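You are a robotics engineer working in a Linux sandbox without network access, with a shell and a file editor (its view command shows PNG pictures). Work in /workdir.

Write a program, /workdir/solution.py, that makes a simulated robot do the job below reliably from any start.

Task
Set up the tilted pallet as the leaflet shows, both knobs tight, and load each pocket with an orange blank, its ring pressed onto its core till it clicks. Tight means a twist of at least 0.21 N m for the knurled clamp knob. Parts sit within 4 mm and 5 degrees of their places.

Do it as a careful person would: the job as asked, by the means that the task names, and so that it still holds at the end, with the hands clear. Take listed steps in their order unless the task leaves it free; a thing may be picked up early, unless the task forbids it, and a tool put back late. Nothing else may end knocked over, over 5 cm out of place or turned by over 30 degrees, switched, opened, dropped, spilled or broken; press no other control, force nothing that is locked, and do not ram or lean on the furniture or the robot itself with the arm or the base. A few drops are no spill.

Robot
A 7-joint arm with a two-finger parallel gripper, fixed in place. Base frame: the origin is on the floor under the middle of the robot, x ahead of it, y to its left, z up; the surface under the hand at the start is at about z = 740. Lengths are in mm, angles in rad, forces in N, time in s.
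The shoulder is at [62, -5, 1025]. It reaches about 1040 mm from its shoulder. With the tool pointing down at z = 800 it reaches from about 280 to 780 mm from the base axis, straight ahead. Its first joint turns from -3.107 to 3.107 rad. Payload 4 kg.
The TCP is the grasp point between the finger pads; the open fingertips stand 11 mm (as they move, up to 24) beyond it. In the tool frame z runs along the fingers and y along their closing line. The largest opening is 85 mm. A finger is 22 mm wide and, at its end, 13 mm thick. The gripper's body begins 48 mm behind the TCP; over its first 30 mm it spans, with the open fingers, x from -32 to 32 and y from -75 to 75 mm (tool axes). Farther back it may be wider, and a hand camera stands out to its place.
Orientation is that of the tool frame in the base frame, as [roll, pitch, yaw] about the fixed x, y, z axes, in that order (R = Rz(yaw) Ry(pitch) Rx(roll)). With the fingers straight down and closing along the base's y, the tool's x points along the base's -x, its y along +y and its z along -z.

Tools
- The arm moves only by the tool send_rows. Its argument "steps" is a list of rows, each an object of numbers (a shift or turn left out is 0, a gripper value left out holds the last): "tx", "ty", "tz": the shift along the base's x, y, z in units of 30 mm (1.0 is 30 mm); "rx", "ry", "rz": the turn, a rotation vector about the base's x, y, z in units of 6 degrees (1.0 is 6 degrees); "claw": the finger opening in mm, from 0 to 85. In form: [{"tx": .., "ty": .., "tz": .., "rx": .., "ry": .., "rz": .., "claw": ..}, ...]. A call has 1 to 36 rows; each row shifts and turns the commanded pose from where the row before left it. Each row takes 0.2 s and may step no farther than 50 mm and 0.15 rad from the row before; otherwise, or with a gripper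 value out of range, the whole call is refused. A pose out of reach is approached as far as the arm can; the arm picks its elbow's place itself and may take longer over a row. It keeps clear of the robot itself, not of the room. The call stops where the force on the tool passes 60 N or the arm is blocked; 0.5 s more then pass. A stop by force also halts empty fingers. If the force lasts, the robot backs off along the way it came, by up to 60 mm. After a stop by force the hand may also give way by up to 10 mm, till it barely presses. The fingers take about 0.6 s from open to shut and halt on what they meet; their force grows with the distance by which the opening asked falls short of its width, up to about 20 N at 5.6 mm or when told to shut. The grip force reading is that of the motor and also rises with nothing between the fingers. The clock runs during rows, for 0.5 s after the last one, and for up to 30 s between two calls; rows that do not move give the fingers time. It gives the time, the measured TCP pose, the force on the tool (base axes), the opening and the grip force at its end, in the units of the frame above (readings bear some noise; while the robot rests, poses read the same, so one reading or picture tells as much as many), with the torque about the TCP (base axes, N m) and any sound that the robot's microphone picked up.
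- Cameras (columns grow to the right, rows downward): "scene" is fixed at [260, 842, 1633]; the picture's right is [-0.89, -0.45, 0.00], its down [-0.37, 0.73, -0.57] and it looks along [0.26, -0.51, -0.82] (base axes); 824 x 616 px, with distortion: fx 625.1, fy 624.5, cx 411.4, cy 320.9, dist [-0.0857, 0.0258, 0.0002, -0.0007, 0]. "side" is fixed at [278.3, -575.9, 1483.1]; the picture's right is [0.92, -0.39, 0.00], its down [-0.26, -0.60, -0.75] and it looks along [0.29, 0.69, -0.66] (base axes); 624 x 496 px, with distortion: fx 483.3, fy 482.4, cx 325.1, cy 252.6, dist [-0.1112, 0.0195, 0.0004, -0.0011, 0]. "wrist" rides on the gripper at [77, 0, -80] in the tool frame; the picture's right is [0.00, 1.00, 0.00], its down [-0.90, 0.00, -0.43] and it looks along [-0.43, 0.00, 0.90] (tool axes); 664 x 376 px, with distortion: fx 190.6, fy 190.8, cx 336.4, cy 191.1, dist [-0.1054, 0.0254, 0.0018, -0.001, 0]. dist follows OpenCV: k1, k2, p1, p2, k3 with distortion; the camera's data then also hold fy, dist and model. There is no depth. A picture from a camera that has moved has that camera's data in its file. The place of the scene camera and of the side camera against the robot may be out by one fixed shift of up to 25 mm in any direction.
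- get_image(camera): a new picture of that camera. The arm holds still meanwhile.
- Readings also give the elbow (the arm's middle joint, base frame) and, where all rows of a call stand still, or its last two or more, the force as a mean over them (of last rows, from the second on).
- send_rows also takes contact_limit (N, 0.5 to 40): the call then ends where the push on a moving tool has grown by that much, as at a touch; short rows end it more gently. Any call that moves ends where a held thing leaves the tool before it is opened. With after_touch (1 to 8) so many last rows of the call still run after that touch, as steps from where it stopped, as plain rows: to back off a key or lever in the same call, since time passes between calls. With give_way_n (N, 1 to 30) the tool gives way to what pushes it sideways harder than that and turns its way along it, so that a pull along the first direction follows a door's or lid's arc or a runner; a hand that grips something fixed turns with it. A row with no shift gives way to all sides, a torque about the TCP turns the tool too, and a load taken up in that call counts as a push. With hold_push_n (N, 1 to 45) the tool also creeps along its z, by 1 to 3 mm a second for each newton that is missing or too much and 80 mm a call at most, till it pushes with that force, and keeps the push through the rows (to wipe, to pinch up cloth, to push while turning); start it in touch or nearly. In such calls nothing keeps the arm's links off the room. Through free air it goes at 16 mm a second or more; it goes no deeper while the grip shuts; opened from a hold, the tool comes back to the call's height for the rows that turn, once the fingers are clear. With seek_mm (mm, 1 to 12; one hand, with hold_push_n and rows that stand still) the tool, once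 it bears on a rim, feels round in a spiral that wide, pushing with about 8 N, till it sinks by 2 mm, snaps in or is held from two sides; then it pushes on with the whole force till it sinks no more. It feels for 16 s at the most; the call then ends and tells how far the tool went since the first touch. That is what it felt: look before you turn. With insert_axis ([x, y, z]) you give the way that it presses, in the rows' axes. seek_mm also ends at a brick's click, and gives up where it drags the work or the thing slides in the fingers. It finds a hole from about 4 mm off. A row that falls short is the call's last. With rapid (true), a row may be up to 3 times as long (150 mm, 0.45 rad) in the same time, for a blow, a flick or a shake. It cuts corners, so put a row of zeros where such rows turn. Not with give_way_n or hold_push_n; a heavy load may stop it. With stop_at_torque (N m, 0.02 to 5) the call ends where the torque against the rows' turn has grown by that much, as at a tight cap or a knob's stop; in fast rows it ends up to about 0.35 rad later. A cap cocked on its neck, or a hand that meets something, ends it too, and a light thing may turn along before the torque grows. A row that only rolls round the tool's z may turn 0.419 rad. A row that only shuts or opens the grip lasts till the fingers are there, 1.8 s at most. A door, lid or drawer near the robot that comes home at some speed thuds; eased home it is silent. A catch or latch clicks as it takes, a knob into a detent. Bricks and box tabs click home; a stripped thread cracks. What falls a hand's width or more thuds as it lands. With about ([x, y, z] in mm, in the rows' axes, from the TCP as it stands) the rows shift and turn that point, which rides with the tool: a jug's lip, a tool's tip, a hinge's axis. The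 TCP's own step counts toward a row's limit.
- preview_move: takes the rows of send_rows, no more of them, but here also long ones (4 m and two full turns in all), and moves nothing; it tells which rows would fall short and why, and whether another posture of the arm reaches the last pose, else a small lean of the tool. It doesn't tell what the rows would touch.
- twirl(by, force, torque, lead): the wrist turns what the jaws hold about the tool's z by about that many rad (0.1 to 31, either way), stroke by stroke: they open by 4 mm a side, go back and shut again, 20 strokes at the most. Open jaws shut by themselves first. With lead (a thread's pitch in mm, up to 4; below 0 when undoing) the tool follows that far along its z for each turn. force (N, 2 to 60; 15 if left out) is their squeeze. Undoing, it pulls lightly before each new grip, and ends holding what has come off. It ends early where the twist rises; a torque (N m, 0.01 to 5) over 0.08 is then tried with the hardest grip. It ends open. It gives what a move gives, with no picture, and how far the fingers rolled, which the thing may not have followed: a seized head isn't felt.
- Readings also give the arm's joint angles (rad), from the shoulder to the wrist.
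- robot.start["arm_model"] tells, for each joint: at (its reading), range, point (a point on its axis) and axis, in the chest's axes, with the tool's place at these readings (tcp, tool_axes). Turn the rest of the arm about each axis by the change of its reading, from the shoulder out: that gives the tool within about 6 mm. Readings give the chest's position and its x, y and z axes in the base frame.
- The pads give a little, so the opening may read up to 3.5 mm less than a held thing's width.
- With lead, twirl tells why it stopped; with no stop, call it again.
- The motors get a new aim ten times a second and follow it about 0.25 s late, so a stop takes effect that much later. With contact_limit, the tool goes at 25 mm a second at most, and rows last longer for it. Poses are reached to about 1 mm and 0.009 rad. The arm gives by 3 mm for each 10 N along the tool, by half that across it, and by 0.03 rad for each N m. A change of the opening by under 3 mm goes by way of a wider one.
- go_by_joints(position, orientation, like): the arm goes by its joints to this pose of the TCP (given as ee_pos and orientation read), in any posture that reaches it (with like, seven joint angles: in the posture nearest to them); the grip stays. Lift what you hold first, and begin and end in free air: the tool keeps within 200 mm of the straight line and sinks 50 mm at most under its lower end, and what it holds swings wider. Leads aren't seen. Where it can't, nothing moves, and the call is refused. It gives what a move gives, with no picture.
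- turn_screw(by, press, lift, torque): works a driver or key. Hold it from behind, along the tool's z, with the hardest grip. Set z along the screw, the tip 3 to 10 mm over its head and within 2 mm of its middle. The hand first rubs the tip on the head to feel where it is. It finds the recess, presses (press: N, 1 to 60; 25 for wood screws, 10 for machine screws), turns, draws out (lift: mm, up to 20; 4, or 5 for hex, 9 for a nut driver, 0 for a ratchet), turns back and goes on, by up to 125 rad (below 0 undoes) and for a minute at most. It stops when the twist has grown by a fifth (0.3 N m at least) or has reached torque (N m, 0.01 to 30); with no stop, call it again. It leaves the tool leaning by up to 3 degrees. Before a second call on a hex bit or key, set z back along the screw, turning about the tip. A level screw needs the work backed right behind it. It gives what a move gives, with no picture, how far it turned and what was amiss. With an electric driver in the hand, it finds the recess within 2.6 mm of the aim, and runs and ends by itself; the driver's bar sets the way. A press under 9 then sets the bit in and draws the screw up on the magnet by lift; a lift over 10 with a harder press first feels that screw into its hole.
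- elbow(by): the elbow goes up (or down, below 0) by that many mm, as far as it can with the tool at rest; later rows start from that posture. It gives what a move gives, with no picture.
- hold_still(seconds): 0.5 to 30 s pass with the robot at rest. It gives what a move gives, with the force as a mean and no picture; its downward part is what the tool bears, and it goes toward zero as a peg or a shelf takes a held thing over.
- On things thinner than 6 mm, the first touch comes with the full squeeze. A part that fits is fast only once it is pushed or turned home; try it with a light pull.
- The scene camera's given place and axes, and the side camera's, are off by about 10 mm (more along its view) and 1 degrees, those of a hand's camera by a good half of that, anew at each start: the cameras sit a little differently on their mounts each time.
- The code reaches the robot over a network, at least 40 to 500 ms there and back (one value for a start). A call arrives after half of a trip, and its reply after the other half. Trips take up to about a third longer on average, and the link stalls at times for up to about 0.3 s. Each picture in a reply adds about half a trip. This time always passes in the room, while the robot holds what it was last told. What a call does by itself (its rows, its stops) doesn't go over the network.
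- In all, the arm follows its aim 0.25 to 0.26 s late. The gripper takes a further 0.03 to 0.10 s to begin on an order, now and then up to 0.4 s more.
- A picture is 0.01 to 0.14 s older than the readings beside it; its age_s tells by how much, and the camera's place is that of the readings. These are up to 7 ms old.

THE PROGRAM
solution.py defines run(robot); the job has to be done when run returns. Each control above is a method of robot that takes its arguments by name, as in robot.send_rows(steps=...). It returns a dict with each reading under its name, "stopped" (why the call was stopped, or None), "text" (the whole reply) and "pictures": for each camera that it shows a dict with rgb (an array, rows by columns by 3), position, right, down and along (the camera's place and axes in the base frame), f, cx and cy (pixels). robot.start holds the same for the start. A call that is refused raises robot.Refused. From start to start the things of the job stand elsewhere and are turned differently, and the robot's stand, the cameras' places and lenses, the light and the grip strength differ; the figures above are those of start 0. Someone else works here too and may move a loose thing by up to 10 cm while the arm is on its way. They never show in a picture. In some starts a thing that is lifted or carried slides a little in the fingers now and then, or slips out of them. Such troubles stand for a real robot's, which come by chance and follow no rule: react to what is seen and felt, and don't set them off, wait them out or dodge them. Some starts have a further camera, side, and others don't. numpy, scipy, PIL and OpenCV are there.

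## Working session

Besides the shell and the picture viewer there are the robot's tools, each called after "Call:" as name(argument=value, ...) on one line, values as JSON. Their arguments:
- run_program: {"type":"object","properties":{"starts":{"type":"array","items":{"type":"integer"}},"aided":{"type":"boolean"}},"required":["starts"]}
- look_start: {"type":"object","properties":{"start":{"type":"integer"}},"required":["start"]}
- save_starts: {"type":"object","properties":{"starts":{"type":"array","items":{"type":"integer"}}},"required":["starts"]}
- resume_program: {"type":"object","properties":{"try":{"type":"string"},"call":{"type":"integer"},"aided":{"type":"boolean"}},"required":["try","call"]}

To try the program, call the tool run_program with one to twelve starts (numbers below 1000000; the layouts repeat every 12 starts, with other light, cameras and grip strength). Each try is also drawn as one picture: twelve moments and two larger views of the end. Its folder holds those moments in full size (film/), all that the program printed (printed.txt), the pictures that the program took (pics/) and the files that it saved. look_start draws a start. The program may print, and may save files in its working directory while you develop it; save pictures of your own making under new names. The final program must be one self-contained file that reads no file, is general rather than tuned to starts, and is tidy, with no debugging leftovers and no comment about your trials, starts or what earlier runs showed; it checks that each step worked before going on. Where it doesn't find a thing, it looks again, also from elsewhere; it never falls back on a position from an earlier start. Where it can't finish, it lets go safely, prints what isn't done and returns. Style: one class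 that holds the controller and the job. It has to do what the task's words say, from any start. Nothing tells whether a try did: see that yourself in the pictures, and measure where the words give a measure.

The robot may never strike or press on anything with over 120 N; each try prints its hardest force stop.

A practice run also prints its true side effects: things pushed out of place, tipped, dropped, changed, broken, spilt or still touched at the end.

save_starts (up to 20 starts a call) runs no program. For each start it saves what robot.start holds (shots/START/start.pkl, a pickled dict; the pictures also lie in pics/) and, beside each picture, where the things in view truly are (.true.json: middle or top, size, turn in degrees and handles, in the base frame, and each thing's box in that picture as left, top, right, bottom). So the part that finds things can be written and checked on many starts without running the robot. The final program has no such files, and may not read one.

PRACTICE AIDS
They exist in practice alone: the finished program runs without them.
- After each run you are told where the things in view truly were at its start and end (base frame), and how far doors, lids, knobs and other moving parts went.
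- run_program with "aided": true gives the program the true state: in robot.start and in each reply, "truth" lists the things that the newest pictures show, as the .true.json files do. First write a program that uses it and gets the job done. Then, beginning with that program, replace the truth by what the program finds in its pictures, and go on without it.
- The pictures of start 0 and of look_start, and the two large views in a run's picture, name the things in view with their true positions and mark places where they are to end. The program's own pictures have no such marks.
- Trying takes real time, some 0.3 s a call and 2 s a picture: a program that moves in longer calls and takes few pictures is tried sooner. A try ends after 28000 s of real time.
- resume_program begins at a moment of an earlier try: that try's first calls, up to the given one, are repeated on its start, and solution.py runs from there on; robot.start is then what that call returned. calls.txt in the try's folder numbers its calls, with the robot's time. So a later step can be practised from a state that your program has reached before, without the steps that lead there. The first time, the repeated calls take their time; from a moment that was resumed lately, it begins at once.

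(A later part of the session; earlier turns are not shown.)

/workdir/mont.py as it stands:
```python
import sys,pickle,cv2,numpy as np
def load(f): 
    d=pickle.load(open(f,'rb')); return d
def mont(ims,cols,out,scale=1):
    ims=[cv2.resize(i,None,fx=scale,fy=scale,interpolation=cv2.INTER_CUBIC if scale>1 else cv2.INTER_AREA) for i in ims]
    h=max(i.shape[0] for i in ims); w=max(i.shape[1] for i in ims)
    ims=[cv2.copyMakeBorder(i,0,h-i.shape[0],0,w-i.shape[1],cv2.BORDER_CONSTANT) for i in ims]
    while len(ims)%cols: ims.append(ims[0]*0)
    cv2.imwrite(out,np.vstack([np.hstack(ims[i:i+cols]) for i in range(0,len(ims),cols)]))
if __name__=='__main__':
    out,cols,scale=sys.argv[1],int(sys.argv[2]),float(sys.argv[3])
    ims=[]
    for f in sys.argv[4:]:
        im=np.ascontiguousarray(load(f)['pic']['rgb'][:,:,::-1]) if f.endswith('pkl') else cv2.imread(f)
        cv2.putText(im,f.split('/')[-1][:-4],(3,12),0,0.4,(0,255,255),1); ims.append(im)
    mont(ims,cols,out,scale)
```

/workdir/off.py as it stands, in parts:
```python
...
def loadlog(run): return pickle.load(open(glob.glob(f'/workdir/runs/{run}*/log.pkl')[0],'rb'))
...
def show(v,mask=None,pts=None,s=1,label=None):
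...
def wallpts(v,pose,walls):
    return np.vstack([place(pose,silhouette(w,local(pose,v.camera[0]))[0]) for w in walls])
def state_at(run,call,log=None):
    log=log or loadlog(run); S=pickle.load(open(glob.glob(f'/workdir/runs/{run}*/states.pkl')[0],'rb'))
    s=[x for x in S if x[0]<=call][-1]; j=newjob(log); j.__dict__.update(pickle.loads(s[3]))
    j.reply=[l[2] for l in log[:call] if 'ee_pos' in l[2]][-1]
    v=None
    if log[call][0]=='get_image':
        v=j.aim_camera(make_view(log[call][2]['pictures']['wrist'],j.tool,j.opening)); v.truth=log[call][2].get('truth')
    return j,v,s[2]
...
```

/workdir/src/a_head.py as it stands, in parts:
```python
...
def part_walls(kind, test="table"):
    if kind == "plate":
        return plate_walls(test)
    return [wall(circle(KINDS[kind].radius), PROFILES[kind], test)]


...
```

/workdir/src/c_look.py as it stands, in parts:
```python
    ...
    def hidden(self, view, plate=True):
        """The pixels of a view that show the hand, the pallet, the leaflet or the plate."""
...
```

Call:
run_program(starts=[29,32,33,34,35,36,37,38,39,40,42,43], aided=true)

```text
start 29: the program ran to its end; ended at 908 s after 286 calls; force stops 0; side effects: none; picture: runs/013_start29/film.png
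truly, at the start (base frame, mm): pocket plate middle [31.0, 681.0, 754.0], turned -147.0 degrees; brass spacer middle [116.0, 564.0, 748.0], turned -127.0 degrees; brass spacer middle [447.0, 593.0, 748.0], turned 49.0 degrees; orange cored blank middle [402.0, 143.0, 766.0], turned -112.0 degrees; orange cored blank middle [723.0, 93.0, 766.0], turned -87.0 degrees; orange cored blank middle [514.0, 110.0, 766.0], turned 65.0 degrees; orange cored blank middle [534.0, 260.0, 766.0], turned 93.0 degrees; orange cored blank middle [572.0, 435.0, 766.0], turned 177.0 degrees; knurled clamp knob middle [80.0, 422.0, 750.0], turned -160.0 degrees; knurled clamp knob middle [438.0, 523.0, 750.0], turned 28.0 degrees; orange blank ring middle [592.0, 54.0, 756.0], turned 125.0 degrees; orange blank ring middle [307.0, 258.0, 756.0], turned -45.0 degrees; orange blank ring middle [756.0, 338.0, 756.0], turned -103.0 degrees; orange blank ring middle [616.0, 154.0, 756.0], turned 159.0 degrees; orange blank ring middle [648.0, 273.0, 756.0], turned 30.0 degrees
truly, at the end (base frame, mm): pocket plate middle [312.0, 453.0, 811.0], turned -45.0 degrees; brass spacer middle [252.0, 566.0, 799.0], turned -158.0 degrees; brass spacer middle [425.0, 394.0, 799.0], turned 50.0 degrees; orange cored blank middle [360.0, 361.0, 797.0], turned -95.0 degrees; orange cored blank middle [290.0, 431.0, 797.0], turned -41.0 degrees; orange cored blank middle [301.0, 511.0, 817.0], turned 155.0 degrees; orange cored blank middle [371.0, 441.0, 817.0], turned 153.0 degrees; orange cored blank middle [219.0, 503.0, 797.0], turned -170.0 degrees; knurled clamp knob middle [420.0, 390.0, 820.0], turned 113.0 degrees; knurled clamp knob middle [248.0, 562.0, 820.0], turned 38.0 degrees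; orange blank ring middle [214.0, 497.0, 822.0], turned 169.0 degrees; orange blank ring middle [284.0, 425.0, 822.0], turned -16.0 degrees; orange blank ring middle [354.0, 355.0, 822.0], turned -86.0 degrees; orange blank ring middle [295.0, 505.0, 842.0], turned -110.0 degrees; orange blank ring middle [365.0, 435.0, 842.0], turned 76.0 degrees
calls 287 real 942 in calls 895 seated 15

start 32: the program ran to its end; ended at 641 s after 203 calls; force stops 1, the hardest at 60 N; side effects: none; picture: runs/013_start32/film.png
truly, at the start (base frame, mm): pocket plate middle [576.0, 240.0, 754.0], turned -92.0 degrees; brass spacer middle [349.0, 64.0, 748.0], turned 92.0 degrees; brass spacer middle [435.0, -163.0, 748.0], turned -144.0 degrees; orange cored blank middle [514.0, -419.0, 766.0], turned -86.0 degrees; orange cored blank middle [543.0, -335.0, 766.0], turned -113.0 degrees; orange cored blank middle [460.0, -526.0, 766.0], turned 6.0 degrees; orange cored blank middle [364.0, -566.0, 766.0], turned 116.0 degrees; orange cored blank middle [664.0, -307.0, 766.0], turned 13.0 degrees; knurled clamp knob middle [455.0, -347.0, 750.0], turned -81.0 degrees; knurled clamp knob middle [676.0, -180.0, 750.0], turned -165.0 degrees; orange blank ring middle [454.0, -655.0, 756.0], turned -85.0 degrees; orange blank ring middle [537.0, -528.0, 756.0], turned -5.0 degrees; orange blank ring middle [380.0, -379.0, 756.0], turned 69.0 degrees; orange blank ring middle [673.0, -617.0, 756.0], turned -77.0 degrees; orange blank ring middle [764.0, -435.0, 756.0], turned 67.0 degrees; leaflet middle [875.0, -151.0, 873.0], turned -86.0 degrees
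truly, at the end (base frame, mm): pocket plate middle [542.0, -100.0, 811.0], turned -90.0 degrees; brass spacer middle [579.0, 22.0, 799.0], turned 78.0 degrees; brass spacer middle [579.0, -223.0, 799.0], turned -173.0 degrees; orange cored blank middle [514.0, -419.0, 766.0], turned -86.0 degrees; orange cored blank middle [543.0, -335.0, 766.0], turned -113.0 degrees; orange cored blank middle [460.0, -526.0, 766.0], turned 6.0 degrees; orange cored blank middle [364.0, -566.0, 766.0], turned 116.0 degrees; orange cored blank middle [664.0, -307.0, 766.0], turned 13.0 degrees; knurled clamp knob middle [573.0, 22.0, 820.0], turned -93.0 degrees; knurled clamp knob middle [676.0, -180.0, 750.0], turned -165.0 degrees; orange blank ring middle [454.0, -655.0, 756.0], turned -85.0 degrees; orange blank ring middle [537.0, -528.0, 756.0], turned -5.0 degrees; orange blank ring middle [380.0, -379.0, 756.0], turned 69.0 degrees; orange blank ring middle [673.0, -617.0, 756.0], turned -77.0 degrees; orange blank ring middle [764.0, -435.0, 756.0], turned 67.0 degrees; leaflet middle [875.0, -151.0, 873.0], turned -86.0 degrees
", line 1203, in g
    r=f(self,*a,**k); d=self.dbg; self.dbg=None
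  File "solution.py", line 1138, in fit
    self.fetch(kind, seat)
    ~~~~~~~~~~^^^^^^^^^^^^
  File "solution.py", line 1051, in fetch
    raise RuntimeError(f"no {kind} could be picked up")
RuntimeError: no knob could be picked up

calls 204 real 716 in calls 606 seated 3

start 33: the program ran to its end; ended at 252 s after 96 calls; force stops 0; side effects: none; picture: runs/013_start33/film.png
truly, at the start (base frame, mm): pocket plate middle [239.0, 643.0, 754.0], turned 27.0 degrees; brass spacer middle [364.0, 299.0, 748.0], turned -106.0 degrees; brass spacer middle [164.0, 439.0, 748.0], turned -62.0 degrees; orange cored blank middle [675.0, 279.0, 766.0], turned 179.0 degrees; orange cored blank middle [543.0, 33.0, 766.0], turned -162.0 degrees; orange cored blank middle [851.0, 342.0, 766.0], turned 5.0 degrees; orange cored blank middle [699.0, 129.0, 766.0], turned 53.0 degrees; orange cored blank middle [616.0, 423.0, 766.0], turned 65.0 degrees; knurled clamp knob middle [246.0, 411.0, 750.0], turned -127.0 degrees; knurled clamp knob middle [418.0, 221.0, 750.0], turned 48.0 degrees; orange blank ring middle [460.0, 112.0, 756.0], turned 174.0 degrees; orange blank ring middle [747.0, 230.0, 756.0], turned -41.0 degrees; orange blank ring middle [568.0, 506.0, 756.0], turned 81.0 degrees; orange blank ring middle [564.0, 162.0, 756.0], turned -152.0 degrees; orange blank ring middle [653.0, 54.0, 756.0], turned 2.0 degrees
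truly, at the end (base frame, mm): pocket plate middle [239.0, 643.0, 754.0], turned 27.0 degrees; brass spacer middle [393.0, 496.0, 799.0], turned -90.0 degrees; brass spacer middle [576.0, 331.0, 804.0], turned -157.0 degrees; orange cored blank middle [675.0, 279.0, 766.0], turned 179.0 degrees; orange cored blank middle [543.0, 33.0, 766.0], turned -162.0 degrees; orange cored blank middle [851.0, 342.0, 766.0], turned 5.0 degrees; orange cored blank middle [699.0, 129.0, 766.0], turned 53.0 degrees; orange cored blank middle [616.0, 423.0, 766.0], turned 65.0 degrees; knurled clamp knob middle [246.0, 411.0, 750.0], turned -127.0 degrees; knurled clamp knob middle [418.0, 221.0, 750.0], turned 48.0 degrees; orange blank ring middle [460.0, 112.0, 756.0], turned 174.0 degrees; orange blank ring middle [747.0, 230.0, 756.0], turned -41.0 degrees; orange blank ring middle [568.0, 506.0, 756.0], turned 81.0 degrees; orange blank ring middle [564.0, 162.0, 756.0], turned -152.0 degrees; orange blank ring middle [653.0, 54.0, 756.0], turned 2.0 degrees
 line 1036, in fetch
    self.search(kind)
    ~~~~~~~~~~~^^^^^^
  File "solution.py", line 1203, in g
    r=f(self,*a,**k); d=self.dbg; self.dbg=None
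  File "solution.py", line 856, in search
    raise RuntimeError(f"no {kind} was found on the table")
RuntimeError: no spacer was found on the table

calls 97 real 369 in calls 314 seated 1

start 34: the program ran to its end; ended at 1025 s after 321 calls; force stops 0; side effects: none; picture: runs/013_start34/film.png
truly, at the start (base frame, mm): pocket plate middle [243.0, 742.0, 754.0], turned -58.0 degrees; brass spacer middle [230.0, 434.0, 748.0], turned 11.0 degrees; brass spacer middle [288.0, 332.0, 748.0], turned -15.0 degrees; orange cored blank middle [351.0, 302.0, 766.0], turned -67.0 degrees; orange cored blank middle [670.0, 76.0, 766.0], turned 20.0 degrees; orange cored blank middle [546.0, 67.0, 766.0], turned -100.0 degrees; orange cored blank middle [592.0, 153.0, 766.0], turned -163.0 degrees; orange cored blank middle [670.0, 326.0, 766.0], turned 67.0 degrees; knurled clamp knob middle [315.0, 224.0, 750.0], turned 164.0 degrees; knurled clamp knob middle [383.0, 196.0, 750.0], turned 53.0 degrees; orange blank ring middle [615.0, -26.0, 756.0], turned 42.0 degrees; orange blank ring middle [616.0, 423.0, 756.0], turned -67.0 degrees; orange blank ring middle [757.0, 258.0, 756.0], turned 46.0 degrees; orange blank ring middle [774.0, 42.0, 756.0], turned -118.0 degrees; orange blank ring middle [830.0, 122.0, 756.0], turned -179.0 degrees
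truly, at the end (base frame, mm): pocket plate middle [453.0, 383.0, 811.0], turned -45.0 degrees; brass spacer middle [393.0, 496.0, 799.0], turned -5.0 degrees; brass spacer middle [566.0, 323.0, 799.0], turned 14.0 degrees; orange cored blank middle [440.0, 442.0, 816.0], turned -111.0 degrees; orange cored blank middle [360.0, 433.0, 797.0], turned 83.0 degrees; orange cored blank middle [431.0, 362.0, 797.0], turned -63.0 degrees; orange cored blank middle [511.0, 371.0, 817.0], turned -86.0 degrees; orange cored blank middle [502.0, 291.0, 797.0], turned 84.0 degrees; knurled clamp knob middle [562.0, 319.0, 820.0], turned 128.0 degrees; knurled clamp knob middle [389.0, 491.0, 820.0], turned 67.0 degrees; orange blank ring middle [434.0, 436.0, 842.0], turned 57.0 degrees; orange blank ring middle [354.0, 427.0, 822.0], turned -66.0 degrees; orange blank ring middle [425.0, 356.0, 822.0], turned 77.0 degrees; orange blank ring middle [505.0, 366.0, 842.0], turned -43.0 degrees; orange blank ring middle [496.0, 285.0, 822.0], turned -150.0 degrees
calls 322 real 1039 in calls 991 seated 15

start 35: the program ran to its end; ended at 926 s after 302 calls; force stops 0; side effects: none; picture: runs/013_start35/film.png
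truly, at the start (base frame, mm): pocket plate middle [60.0, 769.0, 754.0], turned 155.0 degrees; brass spacer middle [161.0, 400.0, 748.0], turned 55.0 degrees; brass spacer middle [281.0, 323.0, 748.0], turned 162.0 degrees; orange cored blank middle [388.0, 184.0, 766.0], turned -40.0 degrees; orange cored blank middle [516.0, 68.0, 766.0], turned -144.0 degrees; orange cored blank middle [582.0, 289.0, 766.0], turned 4.0 degrees; orange cored blank middle [750.0, 174.0, 766.0], turned 73.0 degrees; orange cored blank middle [641.0, 472.0, 766.0], turned 134.0 degrees; knurled clamp knob middle [155.0, 521.0, 750.0], turned -24.0 degrees; knurled clamp knob middle [306.0, 381.0, 750.0], turned 104.0 degrees; orange blank ring middle [551.0, 145.0, 756.0], turned -58.0 degrees; orange blank ring middle [496.0, 228.0, 756.0], turned 14.0 degrees; orange blank ring middle [557.0, 400.0, 756.0], turned -40.0 degrees; orange blank ring middle [642.0, 221.0, 756.0], turned 163.0 degrees; orange blank ring middle [698.0, 382.0, 756.0], turned 71.0 degrees
truly, at the end (base frame, mm): pocket plate middle [347.0, 488.0, 811.0], turned -45.0 degrees; brass spacer middle [287.0, 602.0, 799.0], turned 55.0 degrees; brass spacer middle [460.0, 429.0, 799.0], turned 146.0 degrees; orange cored blank middle [334.0, 546.0, 816.0], turned 36.0 degrees; orange cored blank middle [397.0, 396.0, 797.0], turned -111.0 degrees; orange cored blank middle [405.0, 476.0, 816.0], turned 67.0 degrees; orange cored blank middle [254.0, 537.0, 797.0], turned 160.0 degrees; orange cored blank middle [326.0, 466.0, 797.0], turned 147.0 degrees; knurled clamp knob middle [456.0, 425.0, 820.0], turned -63.0 degrees; knurled clamp knob middle [283.0, 597.0, 820.0], turned 115.0 degrees; orange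 blank ring middle [329.0, 540.0, 842.0], turned 32.0 degrees; orange blank ring middle [400.0, 470.0, 842.0], turned 59.0 degrees; orange blank ring middle [321.0, 461.0, 822.0], turned 35.0 degrees; orange blank ring middle [249.0, 531.0, 822.0], turned -169.0 degrees; orange blank ring middle [391.0, 390.0, 822.0], turned 87.0 degrees; leaflet middle [497.0, 745.0, 873.0], turned -51.0 degrees
calls 303 real 977 in calls 921 seated 15

start 36: the program ran to its end; ended at 901 s after 267 calls; force stops 0; side effects: none; picture: runs/013_start36/film.png
truly, at the start (base frame, mm): pocket plate middle [624.0, 567.0, 754.0], turned -75.0 degrees; brass spacer middle [503.0, 153.0, 748.0], turned 5.0 degrees; brass spacer middle [674.0, -17.0, 748.0], turned 161.0 degrees; orange cored blank middle [500.0, 218.0, 766.0], turned 179.0 degrees; orange cored blank middle [769.0, -60.0, 766.0], turned 77.0 degrees; orange cored blank middle [473.0, -151.0, 766.0], turned 56.0 degrees; orange cored blank middle [510.0, 37.0, 766.0], turned -170.0 degrees; orange cored blank middle [798.0, 150.0, 766.0], turned -177.0 degrees; knurled clamp knob middle [490.0, 344.0, 750.0], turned 133.0 degrees; knurled clamp knob middle [463.0, 290.0, 750.0], turned 7.0 degrees; orange blank ring middle [745.0, -148.0, 756.0], turned -125.0 degrees; orange blank ring middle [587.0, -47.0, 756.0], turned -71.0 degrees; orange blank ring middle [725.0, -283.0, 756.0], turned 33.0 degrees; orange blank ring middle [617.0, -213.0, 756.0], turned 158.0 degrees; orange blank ring middle [470.0, -241.0, 756.0], turned 8.0 degrees
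truly, at the end (base frame, mm): pocket plate middle [642.0, 200.0, 811.0], turned -90.0 degrees; brass spacer middle [679.0, 78.0, 799.0], turned -71.0 degrees; brass spacer middle [679.0, 323.0, 799.0], turned -169.0 degrees; orange cored blank middle [673.0, 250.0, 817.0], turned -150.0 degrees; orange cored blank middle [610.0, 200.0, 797.0], turned 92.0 degrees; orange cored blank middle [611.0, 300.0, 797.0], turned 86.0 degrees; orange cored blank middle [674.0, 150.0, 817.0], turned -123.0 degrees; orange cored blank middle [611.0, 101.0, 797.0], turned -177.0 degrees; knurled clamp knob middle [673.0, 322.0, 820.0], turned 98.0 degrees; knurled clamp knob middle [673.0, 78.0, 820.0], turned -93.0 degrees; orange blank ring middle [602.0, 200.0, 822.0], turned -94.0 degrees; orange blank ring middle [666.0, 150.0, 842.0], turned -42.0 degrees; orange blank ring middle [603.0, 101.0, 822.0], turned 79.0 degrees; orange blank ring middle [603.0, 300.0, 822.0], turned 173.0 degrees; orange blank ring middle [665.0, 250.0, 842.0], turned 97.0 degrees
calls 268 real 917 in calls 868 seated 15

start 37: the program ran to its end; ended at 861 s after 280 calls; force stops 0; side effects: none; picture: runs/013_start37/film.png
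truly, at the start (base frame, mm): pocket plate middle [101.0, 613.0, 754.0], turned -123.0 degrees; brass spacer middle [124.0, 368.0, 748.0], turned -42.0 degrees; brass spacer middle [265.0, 335.0, 748.0], turned 15.0 degrees; orange cored blank middle [558.0, -50.0, 766.0], turned 100.0 degrees; orange cored blank middle [534.0, 226.0, 766.0], turned 9.0 degrees; orange cored blank middle [634.0, -7.0, 766.0], turned 43.0 degrees; orange cored blank middle [767.0, 3.0, 766.0], turned -110.0 degrees; orange cored blank middle [808.0, 188.0, 766.0], turned -55.0 degrees; knurled clamp knob middle [281.0, 236.0, 750.0], turned 103.0 degrees; knurled clamp knob middle [552.0, 393.0, 750.0], turned -116.0 degrees; orange blank ring middle [568.0, 84.0, 756.0], turned -62.0 degrees; orange blank ring middle [758.0, 322.0, 756.0], turned -155.0 degrees; orange blank ring middle [699.0, 218.0, 756.0], turned -179.0 degrees; orange blank ring middle [733.0, 122.0, 756.0], turned 165.0 degrees; orange blank ring middle [388.0, 125.0, 756.0], turned 41.0 degrees
truly, at the end (base frame, mm): pocket plate middle [382.0, 382.0, 810.0], turned -45.0 degrees; brass spacer middle [495.0, 323.0, 799.0], turned -86.0 degrees; brass spacer middle [323.0, 496.0, 799.0], turned 14.0 degrees; orange cored blank middle [430.0, 290.0, 796.0], turned 143.0 degrees; orange cored blank middle [440.0, 370.0, 816.0], turned 70.0 degrees; orange cored blank middle [369.0, 440.0, 816.0], turned 43.0 degrees; orange cored blank middle [289.0, 432.0, 797.0], turned -50.0 degrees; orange cored blank middle [361.0, 360.0, 797.0], turned -26.0 degrees; knurled clamp knob middle [318.0, 491.0, 820.0], turned 99.0 degrees; knurled clamp knob middle [491.0, 319.0, 820.0], turned -155.0 degrees; orange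 blank ring middle [355.0, 355.0, 822.0], turned -33.0 degrees; orange blank ring middle [425.0, 284.0, 822.0], turned -141.0 degrees; orange blank ring middle [363.0, 434.0, 841.0], turned 180.0 degrees; orange blank ring middle [435.0, 364.0, 842.0], turned -135.0 degrees; orange blank ring middle [284.0, 426.0, 822.0], turned 72.0 degrees; leaflet middle [574.0, 641.0, 873.0], turned -35.0 degrees
calls 281 real 904 in calls 852 seated 15

start 38: the program ran to its end; ended at 894 s after 290 calls; force stops 0; side effects: none; picture: runs/013_start38/film.png
truly, at the start (base frame, mm): pocket plate middle [543.0, 538.0, 754.0], turned -5.0 degrees; brass spacer middle [358.0, 150.0, 748.0], turned 150.0 degrees; brass spacer middle [473.0, -31.0, 748.0], turned 54.0 degrees; orange cored blank middle [338.0, -135.0, 766.0], turned 100.0 degrees; orange cored blank middle [424.0, 81.0, 766.0], turned -50.0 degrees; orange cored blank middle [483.0, -274.0, 766.0], turned 89.0 degrees; orange cored blank middle [799.0, -46.0, 766.0], turned -100.0 degrees; orange cored blank middle [681.0, -95.0, 766.0], turned -50.0 degrees; knurled clamp knob middle [425.0, 360.0, 750.0], turned 45.0 degrees; knurled clamp knob middle [341.0, 236.0, 750.0], turned -59.0 degrees; orange blank ring middle [386.0, -252.0, 756.0], turned -22.0 degrees; orange blank ring middle [556.0, -74.0, 756.0], turned -108.0 degrees; orange blank ring middle [644.0, -191.0, 756.0], turned -178.0 degrees; orange blank ring middle [502.0, -177.0, 756.0], turned -169.0 degrees; orange blank ring middle [702.0, -274.0, 756.0], turned 23.0 degrees
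truly, at the end (base frame, mm): pocket plate middle [541.0, 199.0, 811.0], turned -90.0 degrees; brass spacer middle [579.0, 77.0, 799.0], turned 149.0 degrees; brass spacer middle [579.0, 322.0, 799.0], turned 84.0 degrees; orange cored blank middle [511.0, 201.0, 797.0], turned 157.0 degrees; orange cored blank middle [574.0, 249.0, 817.0], turned -6.0 degrees; orange cored blank middle [573.0, 149.0, 816.0], turned 162.0 degrees; orange cored blank middle [509.0, 100.0, 797.0], turned -85.0 degrees; orange cored blank middle [511.0, 299.0, 797.0], turned -20.0 degrees; knurled clamp knob middle [573.0, 78.0, 820.0], turned 23.0 degrees; knurled clamp knob middle [573.0, 322.0, 820.0], turned -99.0 degrees; orange blank ring middle [503.0, 201.0, 822.0], turned 54.0 degrees; orange blank ring middle [565.0, 149.0, 842.0], turned -64.0 degrees; orange blank ring middle [566.0, 249.0, 842.0], turned -102.0 degrees; orange blank ring middle [503.0, 299.0, 822.0], turned -137.0 degrees; orange blank ring middle [501.0, 100.0, 822.0], turned 68.0 degrees
calls 291 real 988 in calls 937 seated 15

start 39: the program ran to its end; ended at 934 s after 289 calls; force stops 0; side effects: none; picture: runs/013_start39/film.png
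truly, at the start (base frame, mm): pocket plate middle [139.0, 651.0, 754.0], turned -97.0 degrees; brass spacer middle [229.0, 481.0, 748.0], turned 119.0 degrees; brass spacer middle [332.0, 558.0, 748.0], turned -69.0 degrees; orange cored blank middle [453.0, 111.0, 766.0], turned 77.0 degrees; orange cored blank middle [655.0, 275.0, 766.0], turned 133.0 degrees; orange cored blank middle [635.0, 50.0, 766.0], turned -154.0 degrees; orange cored blank middle [659.0, 154.0, 766.0], turned 8.0 degrees; orange cored blank middle [711.0, 359.0, 766.0], turned 167.0 degrees; knurled clamp knob middle [329.0, 308.0, 750.0], turned -140.0 degrees; knurled clamp knob middle [431.0, 252.0, 750.0], turned 26.0 degrees; orange blank ring middle [533.0, 30.0, 756.0], turned -157.0 degrees; orange blank ring middle [544.0, 170.0, 756.0], turned 87.0 degrees; orange blank ring middle [512.0, 528.0, 756.0], turned -76.0 degrees; orange blank ring middle [771.0, 62.0, 756.0], turned 2.0 degrees; orange blank ring middle [770.0, 235.0, 756.0], turned -161.0 degrees
truly, at the end (base frame, mm): pocket plate middle [453.0, 383.0, 811.0], turned -45.0 degrees; brass spacer middle [393.0, 495.0, 799.0], turned 60.0 degrees; brass spacer middle [566.0, 323.0, 799.0], turned -144.0 degrees; orange cored blank middle [511.0, 371.0, 817.0], turned 155.0 degrees; orange cored blank middle [431.0, 362.0, 797.0], turned 161.0 degrees; orange cored blank middle [360.0, 433.0, 797.0], turned -92.0 degrees; orange cored blank middle [441.0, 441.0, 816.0], turned -8.0 degrees; orange cored blank middle [502.0, 290.0, 797.0], turned 167.0 degrees; knurled clamp knob middle [389.0, 491.0, 820.0], turned -150.0 degrees; knurled clamp knob middle [562.0, 319.0, 820.0], turned -14.0 degrees;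 orange blank ring middle [435.0, 435.0, 842.0], turned -142.0 degrees; orange blank ring middle [505.0, 366.0, 842.0], turned 103.0 degrees; orange blank ring middle [355.0, 427.0, 822.0], turned -74.0 degrees; orange blank ring middle [426.0, 356.0, 822.0], turned 51.0 degrees; orange blank ring middle [497.0, 285.0, 822.0], turned -131.0 degrees
calls 290 real 1036 in calls 985 seated 15

start 40: the program ran to its end; ended at 863 s after 282 calls; force stops 0; side effects: none; picture: runs/013_start40/film.png
truly, at the start (base frame, mm): pocket plate middle [148.0, 733.0, 754.0], turned -21.0 degrees; brass spacer middle [480.0, 558.0, 748.0], turned -89.0 degrees; brass spacer middle [528.0, 543.0, 748.0], turned 107.0 degrees; orange cored blank middle [209.0, 464.0, 766.0], turned 139.0 degrees; orange cored blank middle [599.0, 223.0, 766.0], turned 10.0 degrees; orange cored blank middle [699.0, 187.0, 766.0], turned 142.0 degrees; orange cored blank middle [831.0, 309.0, 766.0], turned 2.0 degrees; orange cored blank middle [602.0, 446.0, 766.0], turned -159.0 degrees; knurled clamp knob middle [292.0, 326.0, 750.0], turned 108.0 degrees; knurled clamp knob middle [251.0, 399.0, 750.0], turned 65.0 degrees; orange blank ring middle [523.0, 55.0, 756.0], turned 71.0 degrees; orange blank ring middle [692.0, 346.0, 756.0], turned 147.0 degrees; orange blank ring middle [620.0, 98.0, 756.0], turned 11.0 degrees; orange blank ring middle [442.0, 152.0, 756.0], turned 105.0 degrees; orange blank ring middle [506.0, 260.0, 756.0], turned -148.0 degrees
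truly, at the end (base frame, mm): pocket plate middle [383.0, 453.0, 811.0], turned -45.0 degrees; brass spacer middle [323.0, 567.0, 800.0], turned 136.0 degrees; orange cored blank middle [290.0, 502.0, 797.0], turned 141.0 degrees; orange cored blank middle [441.0, 440.0, 816.0], turned 69.0 degrees; orange cored blank middle [370.0, 511.0, 816.0], turned -125.0 degrees; orange cored blank middle [433.0, 360.0, 797.0], turned 32.0 degrees; orange cored blank middle [361.0, 431.0, 797.0], turned -142.0 degrees; knurled clamp knob middle [319.0, 562.0, 820.0], turned 96.0 degrees; knurled clamp knob middle [491.0, 389.0, 820.0], turned 0.0 degrees; orange blank ring middle [284.0, 496.0, 822.0], turned 115.0 degrees; orange blank ring middle [427.0, 354.0, 822.0], turned 161.0 degrees; orange blank ring middle [364.0, 506.0, 842.0], turned 10.0 degrees; orange blank ring middle [435.0, 434.0, 842.0], turned 164.0 degrees; orange blank ring middle [356.0, 425.0, 822.0], turned -72.0 degrees
calls 283 real 935 in calls 885 seated 15

start 42: the program ran to its end; ended at 914 s after 313 calls; force stops 0; side effects: none; picture: runs/013_start42/film.png
truly, at the start (base frame, mm): pocket plate middle [598.0, 574.0, 754.0], turned 98.0 degrees; brass spacer middle [741.0, 332.0, 748.0], turned -176.0 degrees; brass spacer middle [400.0, -121.0, 748.0], turned -138.0 degrees; orange cored blank middle [374.0, 42.0, 766.0], turned -13.0 degrees; orange cored blank middle [562.0, -48.0, 766.0], turned -4.0 degrees; orange cored blank middle [383.0, -211.0, 766.0], turned 24.0 degrees; orange cored blank middle [665.0, 112.0, 766.0], turned -47.0 degrees; orange cored blank middle [656.0, -14.0, 766.0], turned -4.0 degrees; knurled clamp knob middle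 [448.0, 295.0, 750.0], turned 2.0 degrees; knurled clamp knob middle [426.0, 350.0, 750.0], turned 31.0 degrees; orange blank ring middle [378.0, -45.0, 756.0], turned -80.0 degrees; orange blank ring middle [459.0, -19.0, 756.0], turned -7.0 degrees; orange blank ring middle [845.0, -140.0, 756.0], turned -72.0 degrees; orange blank ring middle [535.0, -154.0, 756.0], turned -160.0 degrees; orange blank ring middle [627.0, -150.0, 756.0], turned -164.0 degrees; leaflet middle [868.0, 292.0, 873.0], turned -90.0 degrees
truly, at the end (base frame, mm): pocket plate middle [540.0, 201.0, 810.0], turned -90.0 degrees; brass spacer middle [579.0, 78.0, 799.0], turned -160.0 degrees; brass spacer middle [579.0, 322.0, 799.0], turned -64.0 degrees; orange cored blank middle [509.0, 301.0, 796.0], turned -10.0 degrees; orange cored blank middle [572.0, 151.0, 816.0], turned 41.0 degrees; orange cored blank middle [572.0, 250.0, 816.0], turned 113.0 degrees; orange cored blank middle [509.0, 101.0, 796.0], turned -34.0 degrees; orange cored blank middle [509.0, 200.0, 797.0], turned 25.0 degrees; knurled clamp knob middle [573.0, 78.0, 820.0], turned 174.0 degrees; knurled clamp knob middle [573.0, 322.0, 820.0], turned 18.0 degrees; orange blank ring middle [501.0, 301.0, 822.0], turned -50.0 degrees; orange blank ring middle [501.0, 200.0, 822.0], turned -7.0 degrees; orange blank ring middle [501.0, 101.0, 822.0], turned -44.0 degrees; orange blank ring middle [564.0, 151.0, 841.0], turned -114.0 degrees; orange blank ring middle [564.0, 250.0, 841.0], turned -89.0 degrees; leaflet middle [868.0, 292.0, 873.0], turned -90.0 degrees
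calls 314 real 954 in calls 905 seated 15

start 43: the program ran to its end; ended at 862 s after 270 calls; force stops 0; side effects: none; picture: runs/013_start43/film.png
truly, at the start (base frame, mm): pocket plate middle [189.0, 655.0, 754.0], turned -45.0 degrees; brass spacer middle [450.0, 337.0, 748.0], turned 175.0 degrees; brass spacer middle [248.0, 445.0, 748.0], turned -164.0 degrees; orange cored blank middle [450.0, 221.0, 766.0], turned 173.0 degrees; orange cored blank middle [810.0, 311.0, 766.0], turned 155.0 degrees; orange cored blank middle [753.0, 103.0, 766.0], turned 38.0 degrees; orange cored blank middle [738.0, 240.0, 766.0], turned 103.0 degrees; orange cored blank middle [691.0, -25.0, 766.0], turned 173.0 degrees; knurled clamp knob middle [273.0, 390.0, 750.0], turned 11.0 degrees; knurled clamp knob middle [626.0, 249.0, 750.0], turned -73.0 degrees; orange blank ring middle [648.0, 56.0, 756.0], turned -39.0 degrees; orange blank ring middle [535.0, 166.0, 756.0], turned -11.0 degrees; orange blank ring middle [617.0, 539.0, 756.0], turned 101.0 degrees; orange blank ring middle [880.0, 105.0, 756.0], turned 140.0 degrees; orange blank ring middle [754.0, 407.0, 756.0], turned -95.0 degrees
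truly, at the end (base frame, mm): pocket plate middle [489.0, 417.0, 810.0], turned -45.0 degrees; brass spacer middle [602.0, 358.0, 799.0], turned 159.0 degrees; brass spacer middle [429.0, 531.0, 799.0], turned 180.0 degrees; orange cored blank middle [477.0, 475.0, 816.0], turned 143.0 degrees; orange cored blank middle [538.0, 325.0, 797.0], turned 169.0 degrees; orange cored blank middle [396.0, 466.0, 797.0], turned 84.0 degrees; orange cored blank middle [466.0, 395.0, 797.0], turned 133.0 degrees; orange cored blank middle [546.0, 405.0, 816.0], turned -95.0 degrees; knurled clamp knob middle [424.0, 527.0, 820.0], turned -16.0 degrees; knurled clamp knob middle [597.0, 354.0, 820.0], turned -88.0 degrees; orange blank ring middle [541.0, 399.0, 842.0], turned 36.0 degrees; orange blank ring middle [471.0, 470.0, 842.0], turned -12.0 degrees; orange blank ring middle [390.0, 460.0, 822.0], turned 102.0 degrees; orange blank ring middle [533.0, 319.0, 822.0], turned -176.0 degrees; orange blank ring middle [461.0, 390.0, 822.0], turned -79.0 degrees
calls 271 real 978 in calls 901 seated 15
```

```bash
cd /workdir && python3 an.py 013 150 | cut -c1-170 | grep -v "^  File\|^[a-z0-9]* File\|~~~" | head -120
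```

```text
#### 013_start29 calls 287 real 942 in calls 895 seated 15
knob0  #68 take knob[ 79.7 421.8 740.1] -> False lean 0 roll 3 w 43.9
knob1  #99 see_again knob[ 79.7 421.8 740.1] -> knob[151.8 392.8 740.1] 
#### 013_start32 calls 204 real 716 in calls 606 seated 3
knob0  #100 twirl [] [-122.4 32.3 50.1] w 44.6 it turns too hard, or the strokes slip, at abo ['fingers rolled: 2.112']
knob0  #89 tighten [576.1 22.5 810.8] -> False 
knob0  #105 see_again knob[ 676.5 -179.8 740. ] -> None 
knob0  #106 search knob -> None 
knob0  #119 see_again knob[ 702.4 -344.1 740.5] -> None 
knob0  #120 search knob -> None 
knob0  #136 take knob[ 690.1 -335.9 740.5] -> False lean 7 roll -17 w 43.7
knob0  #147 take knob[ 692.7 -339.1 740.5] -> False lean 7 roll -17 w 43.7
knob0  #158 take knob[ 692.9 -339.2 740.5] -> False lean 7 roll -17 w 44.2
knob0  #169 take knob[ 693.6 -339.9 740.5] -> False lean 7 roll -17 w 43.8
knob0  #179 see_again knob[ 693.6 -339.9 740.5] -> None 
knob0  #180 search knob -> None 
knob0  #184 take knob[ 696.5 -337.3 740.5] -> False lean 7 roll -17 w 43.8
knob0  #194 see_again knob[ 696.5 -337.3 740.5] -> knob[ 699.2 -346.9 740.5] 
knob0  #198 send_rows [] [148. 53. 40.3] w 46.2 row 4: the force on the tool passed []
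knob0  #197 take knob[ 698.6 -345.8 740.5] -> False lean 7 roll 148 w 43.9
knob0  #203 see_again knob[ 698.6 -345.8 740.5] -> None 
knob0 Traceback (most recent call last):
knob0  File "solution.py", line 1218, in run
knob0  try: _run(spy)
knob0  File "solution.py", line 1173, in run
knob0  File "solution.py", line 1168, in run
knob0  self.fit(kind, index)
knob0  File "solution.py", line 1203, in g
knob0  r=f(self,*a,**k); d=self.dbg; self.dbg=None
knob0  File "solution.py", line 1138, in fit
knob0  self.fetch(kind, seat)
knob0  File "solution.py", line 1051, in fetch
knob0  raise RuntimeError(f"no {kind} could be picked up")
knob0 RuntimeError: no knob could be picked up
#### 013_start33 calls 97 real 369 in calls 314 seated 1
spacer1  #40 send_rows [] [85.2 28.8 79.9] w 0.2 row 19: the held thing left the too []
spacer1  #40 go [551.3 308.1 869.9] -> False 
spacer1  #41 recover spacer -> None 
spacer1  #46 search spacer -> None 
spacer1  #67 check_hold -> None [ 0.2 0. 1.4 -0. -2.5 -0. ] share 0.56 n 10
spacer1  #75 send_rows seek [121.8 39.2 29.5] w 15.8 row 4: it sank and bears again, or [[14.7, 13.7']
spacer1  #78 find_seated spacer -> None [-0.1 0.1 -0. ] share 0.05 n 2
spacer1 Traceback (most recent call last):
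spacer1  File "solution.py", line 1218, in run
spacer1  try: _run(spy)
spacer1  File "solution.py", line 1173, in run
spacer1  File "solution.py", line 1168, in run
spacer1  self.fit(kind, index)
spacer1  File "solution.py", line 1203, in g
spacer1  r=f(self,*a,**k); d=self.dbg; self.dbg=None
spacer1  File "solution.py", line 1138, in fit
spacer1  self.fetch(kind, seat)
spacer1  File "solution.py", line 1036, in fetch
spacer1  File "solution.py", line 1203, in g
spacer1  r=f(self,*a,**k); d=self.dbg; self.dbg=None
spacer1  File "solution.py", line 856, in search
spacer1  raise RuntimeError(f"no {kind} was found on the table")
spacer1 RuntimeError: no spacer was found on the table
#### 013_start34 calls 322 real 1039 in calls 991 seated 15
core1  #155 check_hold -> None [-0.3 -0.2 -3.2 0.2 1.8 -0. ] share 0.66 n 19
core3  #193 send_rows [] [201. -81.7 121.2] w 0.0 row 8: the held thing left the tool []
core3  #193 go [414.3 345.1 874.4] -> False 
core3  #194 recover core -> None 
core4  #227 check_hold -> None [ 1.2 -0.2 1.8 0.1 2.6 0. ] share 0.93 n 27
#### 013_start35 calls 303 real 977 in calls 921 seated 15
core2  #156 send_rows [] [ 416.8 -162.9 103.8] w 0.0 row 4: the held thing left the tool []
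core2  #154 take core[516.7 67.2 740.3] -> False lean 0 roll 7 w 0.0
core3  #182 send_rows [] [159.4 159.7 55.7] w 0.2 row 8: the held thing left the tool []
core3  #182 go [307.6 446.3 874.5] -> False 
core3  #183 recover core -> None 
core3  #188 search core -> None 
core4  #208 search core -> None 
ring0  #231 check_hold -> None [-1.8 -0.2 -0.5 0. -1.1 -0. ] share 0.90 n 27
#### 013_start36 calls 268 real 917 in calls 868 seated 15
#### 013_start37 calls 281 real 904 in calls 852 seated 15
  #1 survey -> None [389.1 388.5 782. ] table 739.8 mount [ 0.4 -5.7 -5.7] ['c', 'c', 'c', 'c', 'k', 'k', 'r', 'r', 'r', 'r', 'r', 's', 's']
core4  #176 search core -> None 
#### 013_start38 calls 291 real 988 in calls 937 seated 15
plate0  #57 check_hold -> None [ 1.7 0.1 -0.9 0.2 0.5 -0.3] share 0.88 n 89
core2  #147 see_again core[ 338.6 -135.7 740. ] -> core[ 390.3 -165.4 739.8] 
core2  #149 see_again core[ 390.3 -165.4 739.8] -> core[ 404.1 -173.2 739.8] 
#### 013_start39 calls 290 real 1036 in calls 985 seated 15
plate0  #56 check_hold -> None [-0.7 0.6 0.2 -0.3 4.3 -0. ] share 0.93 n 122
ring2  #232 insert [358.9 429.3 807.9] -> False at [ 0.7 0.9 -1. ]
ring2  #240 check_hold -> None [-2.2 0.1 -2.3 -0. 1.2 0. ] share 0.94 n 30
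ring3  #252 send_rows [] [221.6 32.4 70.4] w 0.0 row 15: the held thing left the too []
ring3  #252 go [414.1 343. 874.7] -> False 
ring3  #253 recover ring -> None 
#### 013_start40 calls 283 real 935 in calls 885 seated 15
spacer0  #33 send_rows seek [-122.7 33.1 27.2] w 18.1 row 4: it sank and bears again, or [[5.4, 5.8, ']
core0  #125 check_hold -> None [-0.3 0. 0.1 0. -3. 0. ] share 0.55 n 16
ring2  #239 check_hold -> None [ 2. -0.1 2.8 0. -0.2 0. ] share 0.41 n 12
#### 013_start42 calls 314 real 954 in calls 905 seated 15
plate0  #65 check_hold -> None [-0.6 1.3 3.3 -0.1 -0.1 0.1] share 0.89 n 142
core3  #180 send_rows [] [142.3 108. 108.4] w 0.0 row 8: the held thing left the tool []
core3  #180 go [485.5 200.3 873.7] -> False 
core3  #181 recover core -> None 
#### 013_start43 calls 271 real 978 in calls 901 seated 15
plate0  #52 take plate[188.9 653.9 740. ] -> False lean 7 roll -32 w 28.0
```

```bash
cd /workdir && cat > lg.py <<'E'
from off import *
log=loadlog(sys.argv[1]); a,b=int(sys.argv[2]),int(sys.argv[3])
for i in range(a,b+1):
    n,kw,r,_=log[i]
    if n=='get_image': print(i,'image'); continue
    print(i,n,{k:(len(v) if k=='steps' else v) for k,v in kw.items() if k not in('insert_axis','like','position','orientation')},r.get('ee_pos'),'w',r.get('grip_width'),'F',r.get('wrist_force'),r.get('stopped') or '',[l for l in r['text'].split('\n') if l.startswith(('heard','fingers r','the tool went'))] or '')
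E
python3 lg.py 013_start32 86 105; python3 lg.py 013_start32 194 200; python3 lg.py 013_start39 232 246; python3 lg.py 013_start43 51 60; grep -h twirl runs/013*/trace.txt | grep -v None | cut -c20-140
```

```text
86 send_rows {'steps': 1} [564.1, 22.0, 850.7] w 29.9 F [0.2, 0.1, -0.1]  
87 send_rows {'steps': 10, 'contact_limit': 3.0} [565.3, 21.9, 845.6] w 29.9 F [-0.8, -2.4, 0.8] stopped in row 5: the force on the tool changed by as much as was asked; the commanded pose now lies on the row's line, as far along as the tool got 
88 send_rows {'steps': 4, 'hold_push_n': 6, 'seek_mm': 4} [565.3, 21.9, 844.6] w 29.9 F [4.3, 5.5, 4.3]  ['the tool went since the first touch: [0.1, -0.2, -0.9]']
89 twirl {'by': 25.0, 'force': 15.0, 'torque': 0.3, 'lead': 1.25} [566.2, 21.6, 842.6] w 44.6 F [-0.4, 0.3, -0.2]  ['fingers rolled: 16.232']
90 send_rows {'steps': 1} [565.5, 21.9, 843.9] w 44.6 F [0.5, 0.3, -0.2]  
91 send_rows {'steps': 1} [566.1, 23.0, 842.7] w 44.6 F [-0.1, -0.3, -0.1]  
92 twirl {'by': 25.0, 'force': 15.0, 'torque': 0.3, 'lead': 1.25} [565.6, 22.3, 841.0] w 44.6 F [-0.6, 0.3, 0.6]  ['fingers rolled: 15.708']
93 send_rows {'steps': 1} [567.2, 22.5, 840.7] w 44.6 F [0.1, 0.0, 0.2]  
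94 twirl {'by': 25.0, 'force': 15.0, 'torque': 0.3, 'lead': 1.25} [566.0, 22.1, 840.6] w 44.6 F [-0.3, -0.1, 0.1]  ['fingers rolled: 7.33']
95 send_rows {'steps': 1} [566.6, 21.6, 838.4] w 44.6 F [-0.8, 0.3, 0.2]  
96 send_rows {'steps': 1} [566.7, 21.7, 838.5] w 44.6 F [-0.1, 0.2, 0.2]  
97 send_rows {'steps': 1} [566.7, 21.7, 838.5] w 44.6 F [-0.6, -0.3, -0.1]  
98 send_rows {'steps': 1} [568.5, 21.8, 838.6] w 44.6 F [0.1, -0.1, 0.4]  
99 send_rows {'steps': 1} [567.1, 22.5, 839.4] w 44.6 F [-0.2, 0.2, 0.0]  
100 twirl {'by': 25.0, 'force': 15.0, 'torque': 0.3, 'lead': 1.25} [566.2, 22.4, 840.1] w 44.6 F [-0.1, 0.7, 0.7] it turns too hard, or the strokes slip, at about 0.28 N m ['fingers rolled: 2.112']
101 send_rows {'steps': 1} [566.1, 22.4, 840.1] w 40.0 F [0.4, -0.5, -0.3]  
102 send_rows {'steps': 4} [552.9, 21.4, 883.4] w 40.0 F [-0.9, -0.3, -0.2]  
103 image
104 send_rows {'steps': 21} [571.8, 1.4, 883.3] w 43.9 F [-0.5, -0.1, -0.8]  
105 image
194 image
195 send_rows {'steps': 26} [514.4, -191.3, 920.6] w 43.8 F [0.4, -0.2, -0.4]  
196 image
197 send_rows {'steps': 13, 'contact_limit': 6} [519.3, -195.7, 855.3] w 43.8 F [-0.3, -1.0, 0.3]  
198 send_rows {'steps': 4} [588.8, -248.0, 836.9] w 46.2 F [-1.2, 0.2, 3.0] stopped in row 4: the force on the tool passed its limit at 60 N (the readings are from after the stop); the commanded pose is now the measured one 
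199 send_rows {'steps': 1} [586.9, -250.6, 840.7] w 0.1 F [-6.5, -1.0, 10.3]  
200 send_rows {'steps': 1} [587.4, -250.8, 840.4] w 43.9 F [0.2, -0.4, 0.2]  
232 send_rows {'steps': 1} [347.7, 419.1, 856.2] w 54.9 F [0.0, 0.4, -0.3]  
233 send_rows {'steps': 1} [347.1, 418.5, 854.6] w 54.9 F [0.2, 0.4, 0.7]  
234 send_rows {'steps': 1} [348.7, 419.3, 854.7] w 54.9 F [0.5, 0.1, 0.2]  
235 send_rows {'steps': 12, 'contact_limit': 8.0} [353.3, 424.5, 835.1] w 54.9 F [-0.4, -0.3, 0.8] stopped in row 12: the force on the tool changed by as much as was asked; the commanded pose now lies on the row's line, as far along as the tool got 
236 send_rows {'steps': 2, 'contact_limit': 12.0} [353.4, 424.7, 834.9] w 54.9 F [-1.4, -1.1, 6.6]  
237 send_rows {'steps': 1, 'contact_limit': 16.0} [353.3, 424.6, 834.8] w 54.9 F [-0.9, 0.1, 6.7]  
238 send_rows {'steps': 6} [344.1, 415.2, 873.6] w 54.9 F [1.0, -1.3, -1.2]  
239 send_rows {'steps': 4} [344.0, 415.4, 873.1] w 54.9 F [0.5, -0.8, -0.5]  
240 image
241 send_rows {'steps': 1} [350.8, 420.0, 852.9] w 54.9 F [-0.8, -0.8, -0.4]  
242 send_rows {'steps': 1} [349.9, 421.3, 853.0] w 54.9 F [-0.4, 0.1, 0.3]  
243 send_rows {'steps': 13, 'contact_limit': 8.0} [354.2, 426.4, 833.2] w 54.9 F [0.0, 0.1, -1.3] stopped in row 13: the force on the tool changed by as much as was asked; the commanded pose now lies on the row's line, as far along as the tool got ['heard: snap']
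244 send_rows {'steps': 1} [354.4, 426.7, 833.7] w 65.4 F [0.3, -0.4, 0.2]  
245 send_rows {'steps': 5} [344.3, 417.1, 876.3] w 65.4 F [-0.2, 0.2, -0.3]  
246 image
51 image
52 send_rows {'steps': 13, 'contact_limit': 6} [212.5, 684.5, 768.6] w 28.0 F [0.3, -0.7, 0.9] stopped in row 13: the force on the tool changed by as much as was asked; the commanded pose now lies on the row's line, as far along as the tool got 
53 send_rows {'steps': 4} [215.2, 680.3, 837.0] w 28.0 F [-0.2, -0.1, -0.2]  
54 send_rows {'steps': 16} [228.8, 680.0, 835.8] w 47.8 F [0.2, -0.4, -0.4]  
55 image
56 send_rows {'steps': 14, 'contact_limit': 6} [222.7, 685.7, 770.5] w 47.8 F [0.2, -0.1, -0.1]  
57 send_rows {'steps': 1} [223.9, 687.0, 771.2] w 47.8 F [0.4, 0.4, -0.4]  
58 send_rows {'steps': 1} [223.9, 686.8, 771.2] w 36.1 F [0.8, 1.1, -0.5]  
59 send_rows {'steps': 4} [223.1, 686.8, 801.3] w 36.1 F [0.2, 0.2, -3.5]  
60 send_rows {'steps': 23} [510.4, 437.1, 877.0] w 36.1 F [0.1, -0.1, -3.5]  
-122.    33.1   48.7] w 44.4 the twist at the wrist rose to the torque aske ['fingers rolled: 6.301']
[122.   33.   47.6] w 44.2 the twist at the wrist rose to the torque aske ['fingers rolled: 6.493']
[-122.4   32.3   50.1] w 44.6 it turns too hard, or the strokes slip, at abo ['fingers rolled: 2.112']
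[-121.2   33.2   50.5] w 44.9 the twist at the wrist rose to the torque aske ['fingers rolled: 6.109']
[122.6  33.6  47.6] w 44.5 the twist at the wrist rose to the torque aske ['fingers rolled: 5.603']
-123.2   33.2   48.1] w 44.4 the twist at the wrist rose to the torque aske ['fingers rolled: 5.794']
[123.   32.6  49.2] w 44.9 the twist at the wrist rose to the torque aske ['fingers rolled: 0.035']
-121.6   33.    49.3] w 44.2 the twist at the wrist rose to the torque aske ['fingers rolled: 9.826']
[122.1  32.4  49.9] w 44.4 the twist at the wrist rose to the torque aske ['fingers rolled: 6.301']
-123.1   33.7   48.7] w 44.2 the twist at the wrist rose to the torque aske ['fingers rolled: 5.794']
[121.5  33.2  47.3] w 44.1 the twist at the wrist rose to the torque aske ['fingers rolled: 5.62']
-122.5   33.1   48. ] w 44.2 the twist at the wrist rose to the torque aske ['fingers rolled: 6.493']
[122.   32.5  47.8] w 44.4 the twist at the wrist rose to the torque aske ['fingers rolled: 5.603']
-122.8   32.7   49.3] w 44.4 the twist at the wrist rose to the torque aske ['fingers rolled: 5.603']
[121.8  32.9  46.7] w 44.3 the twist at the wrist rose to the torque aske ['fingers rolled: 0.017']
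-122.1   33.2   50.2] w 44.6 the twist at the wrist rose to the torque aske ['fingers rolled: 6.51']
[121.9  32.7  48.4] w 44.4 the twist at the wrist rose to the torque aske ['fingers rolled: 5.585']
-122.5   33.7   50. ] w 44.3 the twist at the wrist rose to the torque aske ['fingers rolled: 6.493']
[122.4  33.6  49.8] w 44.0 the twist at the wrist rose to the torque aske ['fingers rolled: 5.62']
-122.5   32.8   49.3] w 44.3 the twist at the wrist rose to the torque aske ['fingers rolled: 5.603']
[121.7  33.   47.9] w 44.6 the twist at the wrist rose to the torque aske ['fingers rolled: 6.51']
```

```bash
cd /workdir && cat > t22.py <<'E'
from off import *
ims=[]
for run,c in (('013_start32',105),('013_start32',119),('013_start32',194),('013_start33',43),('013_start33',45),('013_start33',78)):
    log=loadlog(run)
    while log[c][0]!='get_image': c+=1
    j,v,a=state_at(run,c,log)
    ims.append(show(v,j.hidden(v),np.vstack([wallpts(v,p.pose,part_walls(p.kind)) for p in j.loose]),label=f'{run} {c}'))
    print(run,c,[(t['centre'],t['tilt'],t['yaw']) for t in v.truth if 'spacer' in t['name'] or 'knob' in t['name']])
mont(ims,2,'v/m.png')
E
python3 t22.py
```

```text
013_start32 105 [([579.0, 22.0, 799.0], 17, 78.0), ([579.0, -223.0, 799.0], 17, -173.0), ([573.0, 22.0, 820.0], 17, -93.0), ([676.0, -180.0, 750.0], 0, -165.0)]
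013_start32 119 [([579.0, 22.0, 799.0], 17, 78.0), ([579.0, -223.0, 799.0], 17, -173.0), ([573.0, 22.0, 820.0], 17, -93.0), ([676.0, -180.0, 750.0], 0, -165.0)]
013_start32 194 [([579.0, 22.0, 799.0], 17, 78.0), ([579.0, -223.0, 799.0], 17, -173.0), ([573.0, 22.0, 820.0], 17, -93.0), ([676.0, -180.0, 750.0], 0, -165.0)]
013_start33 43 [([393.0, 496.0, 799.0], 17, -90.0), ([287.0, 567.0, 749.0], 90, -91.0), ([246.0, 411.0, 750.0], 0, -127.0), ([418.0, 221.0, 750.0], 0, 48.0)]
013_start33 45 [([393.0, 496.0, 799.0], 17, -90.0), ([287.0, 567.0, 749.0], 90, -91.0), ([246.0, 411.0, 750.0], 0, -127.0), ([418.0, 221.0, 750.0], 0, 48.0)]
013_start33 78 [([393.0, 496.0, 799.0], 17, -90.0), ([576.0, 331.0, 804.0], 94, -157.0), ([246.0, 411.0, 750.0], 0, -127.0), ([418.0, 221.0, 750.0], 0, 48.0)]
```

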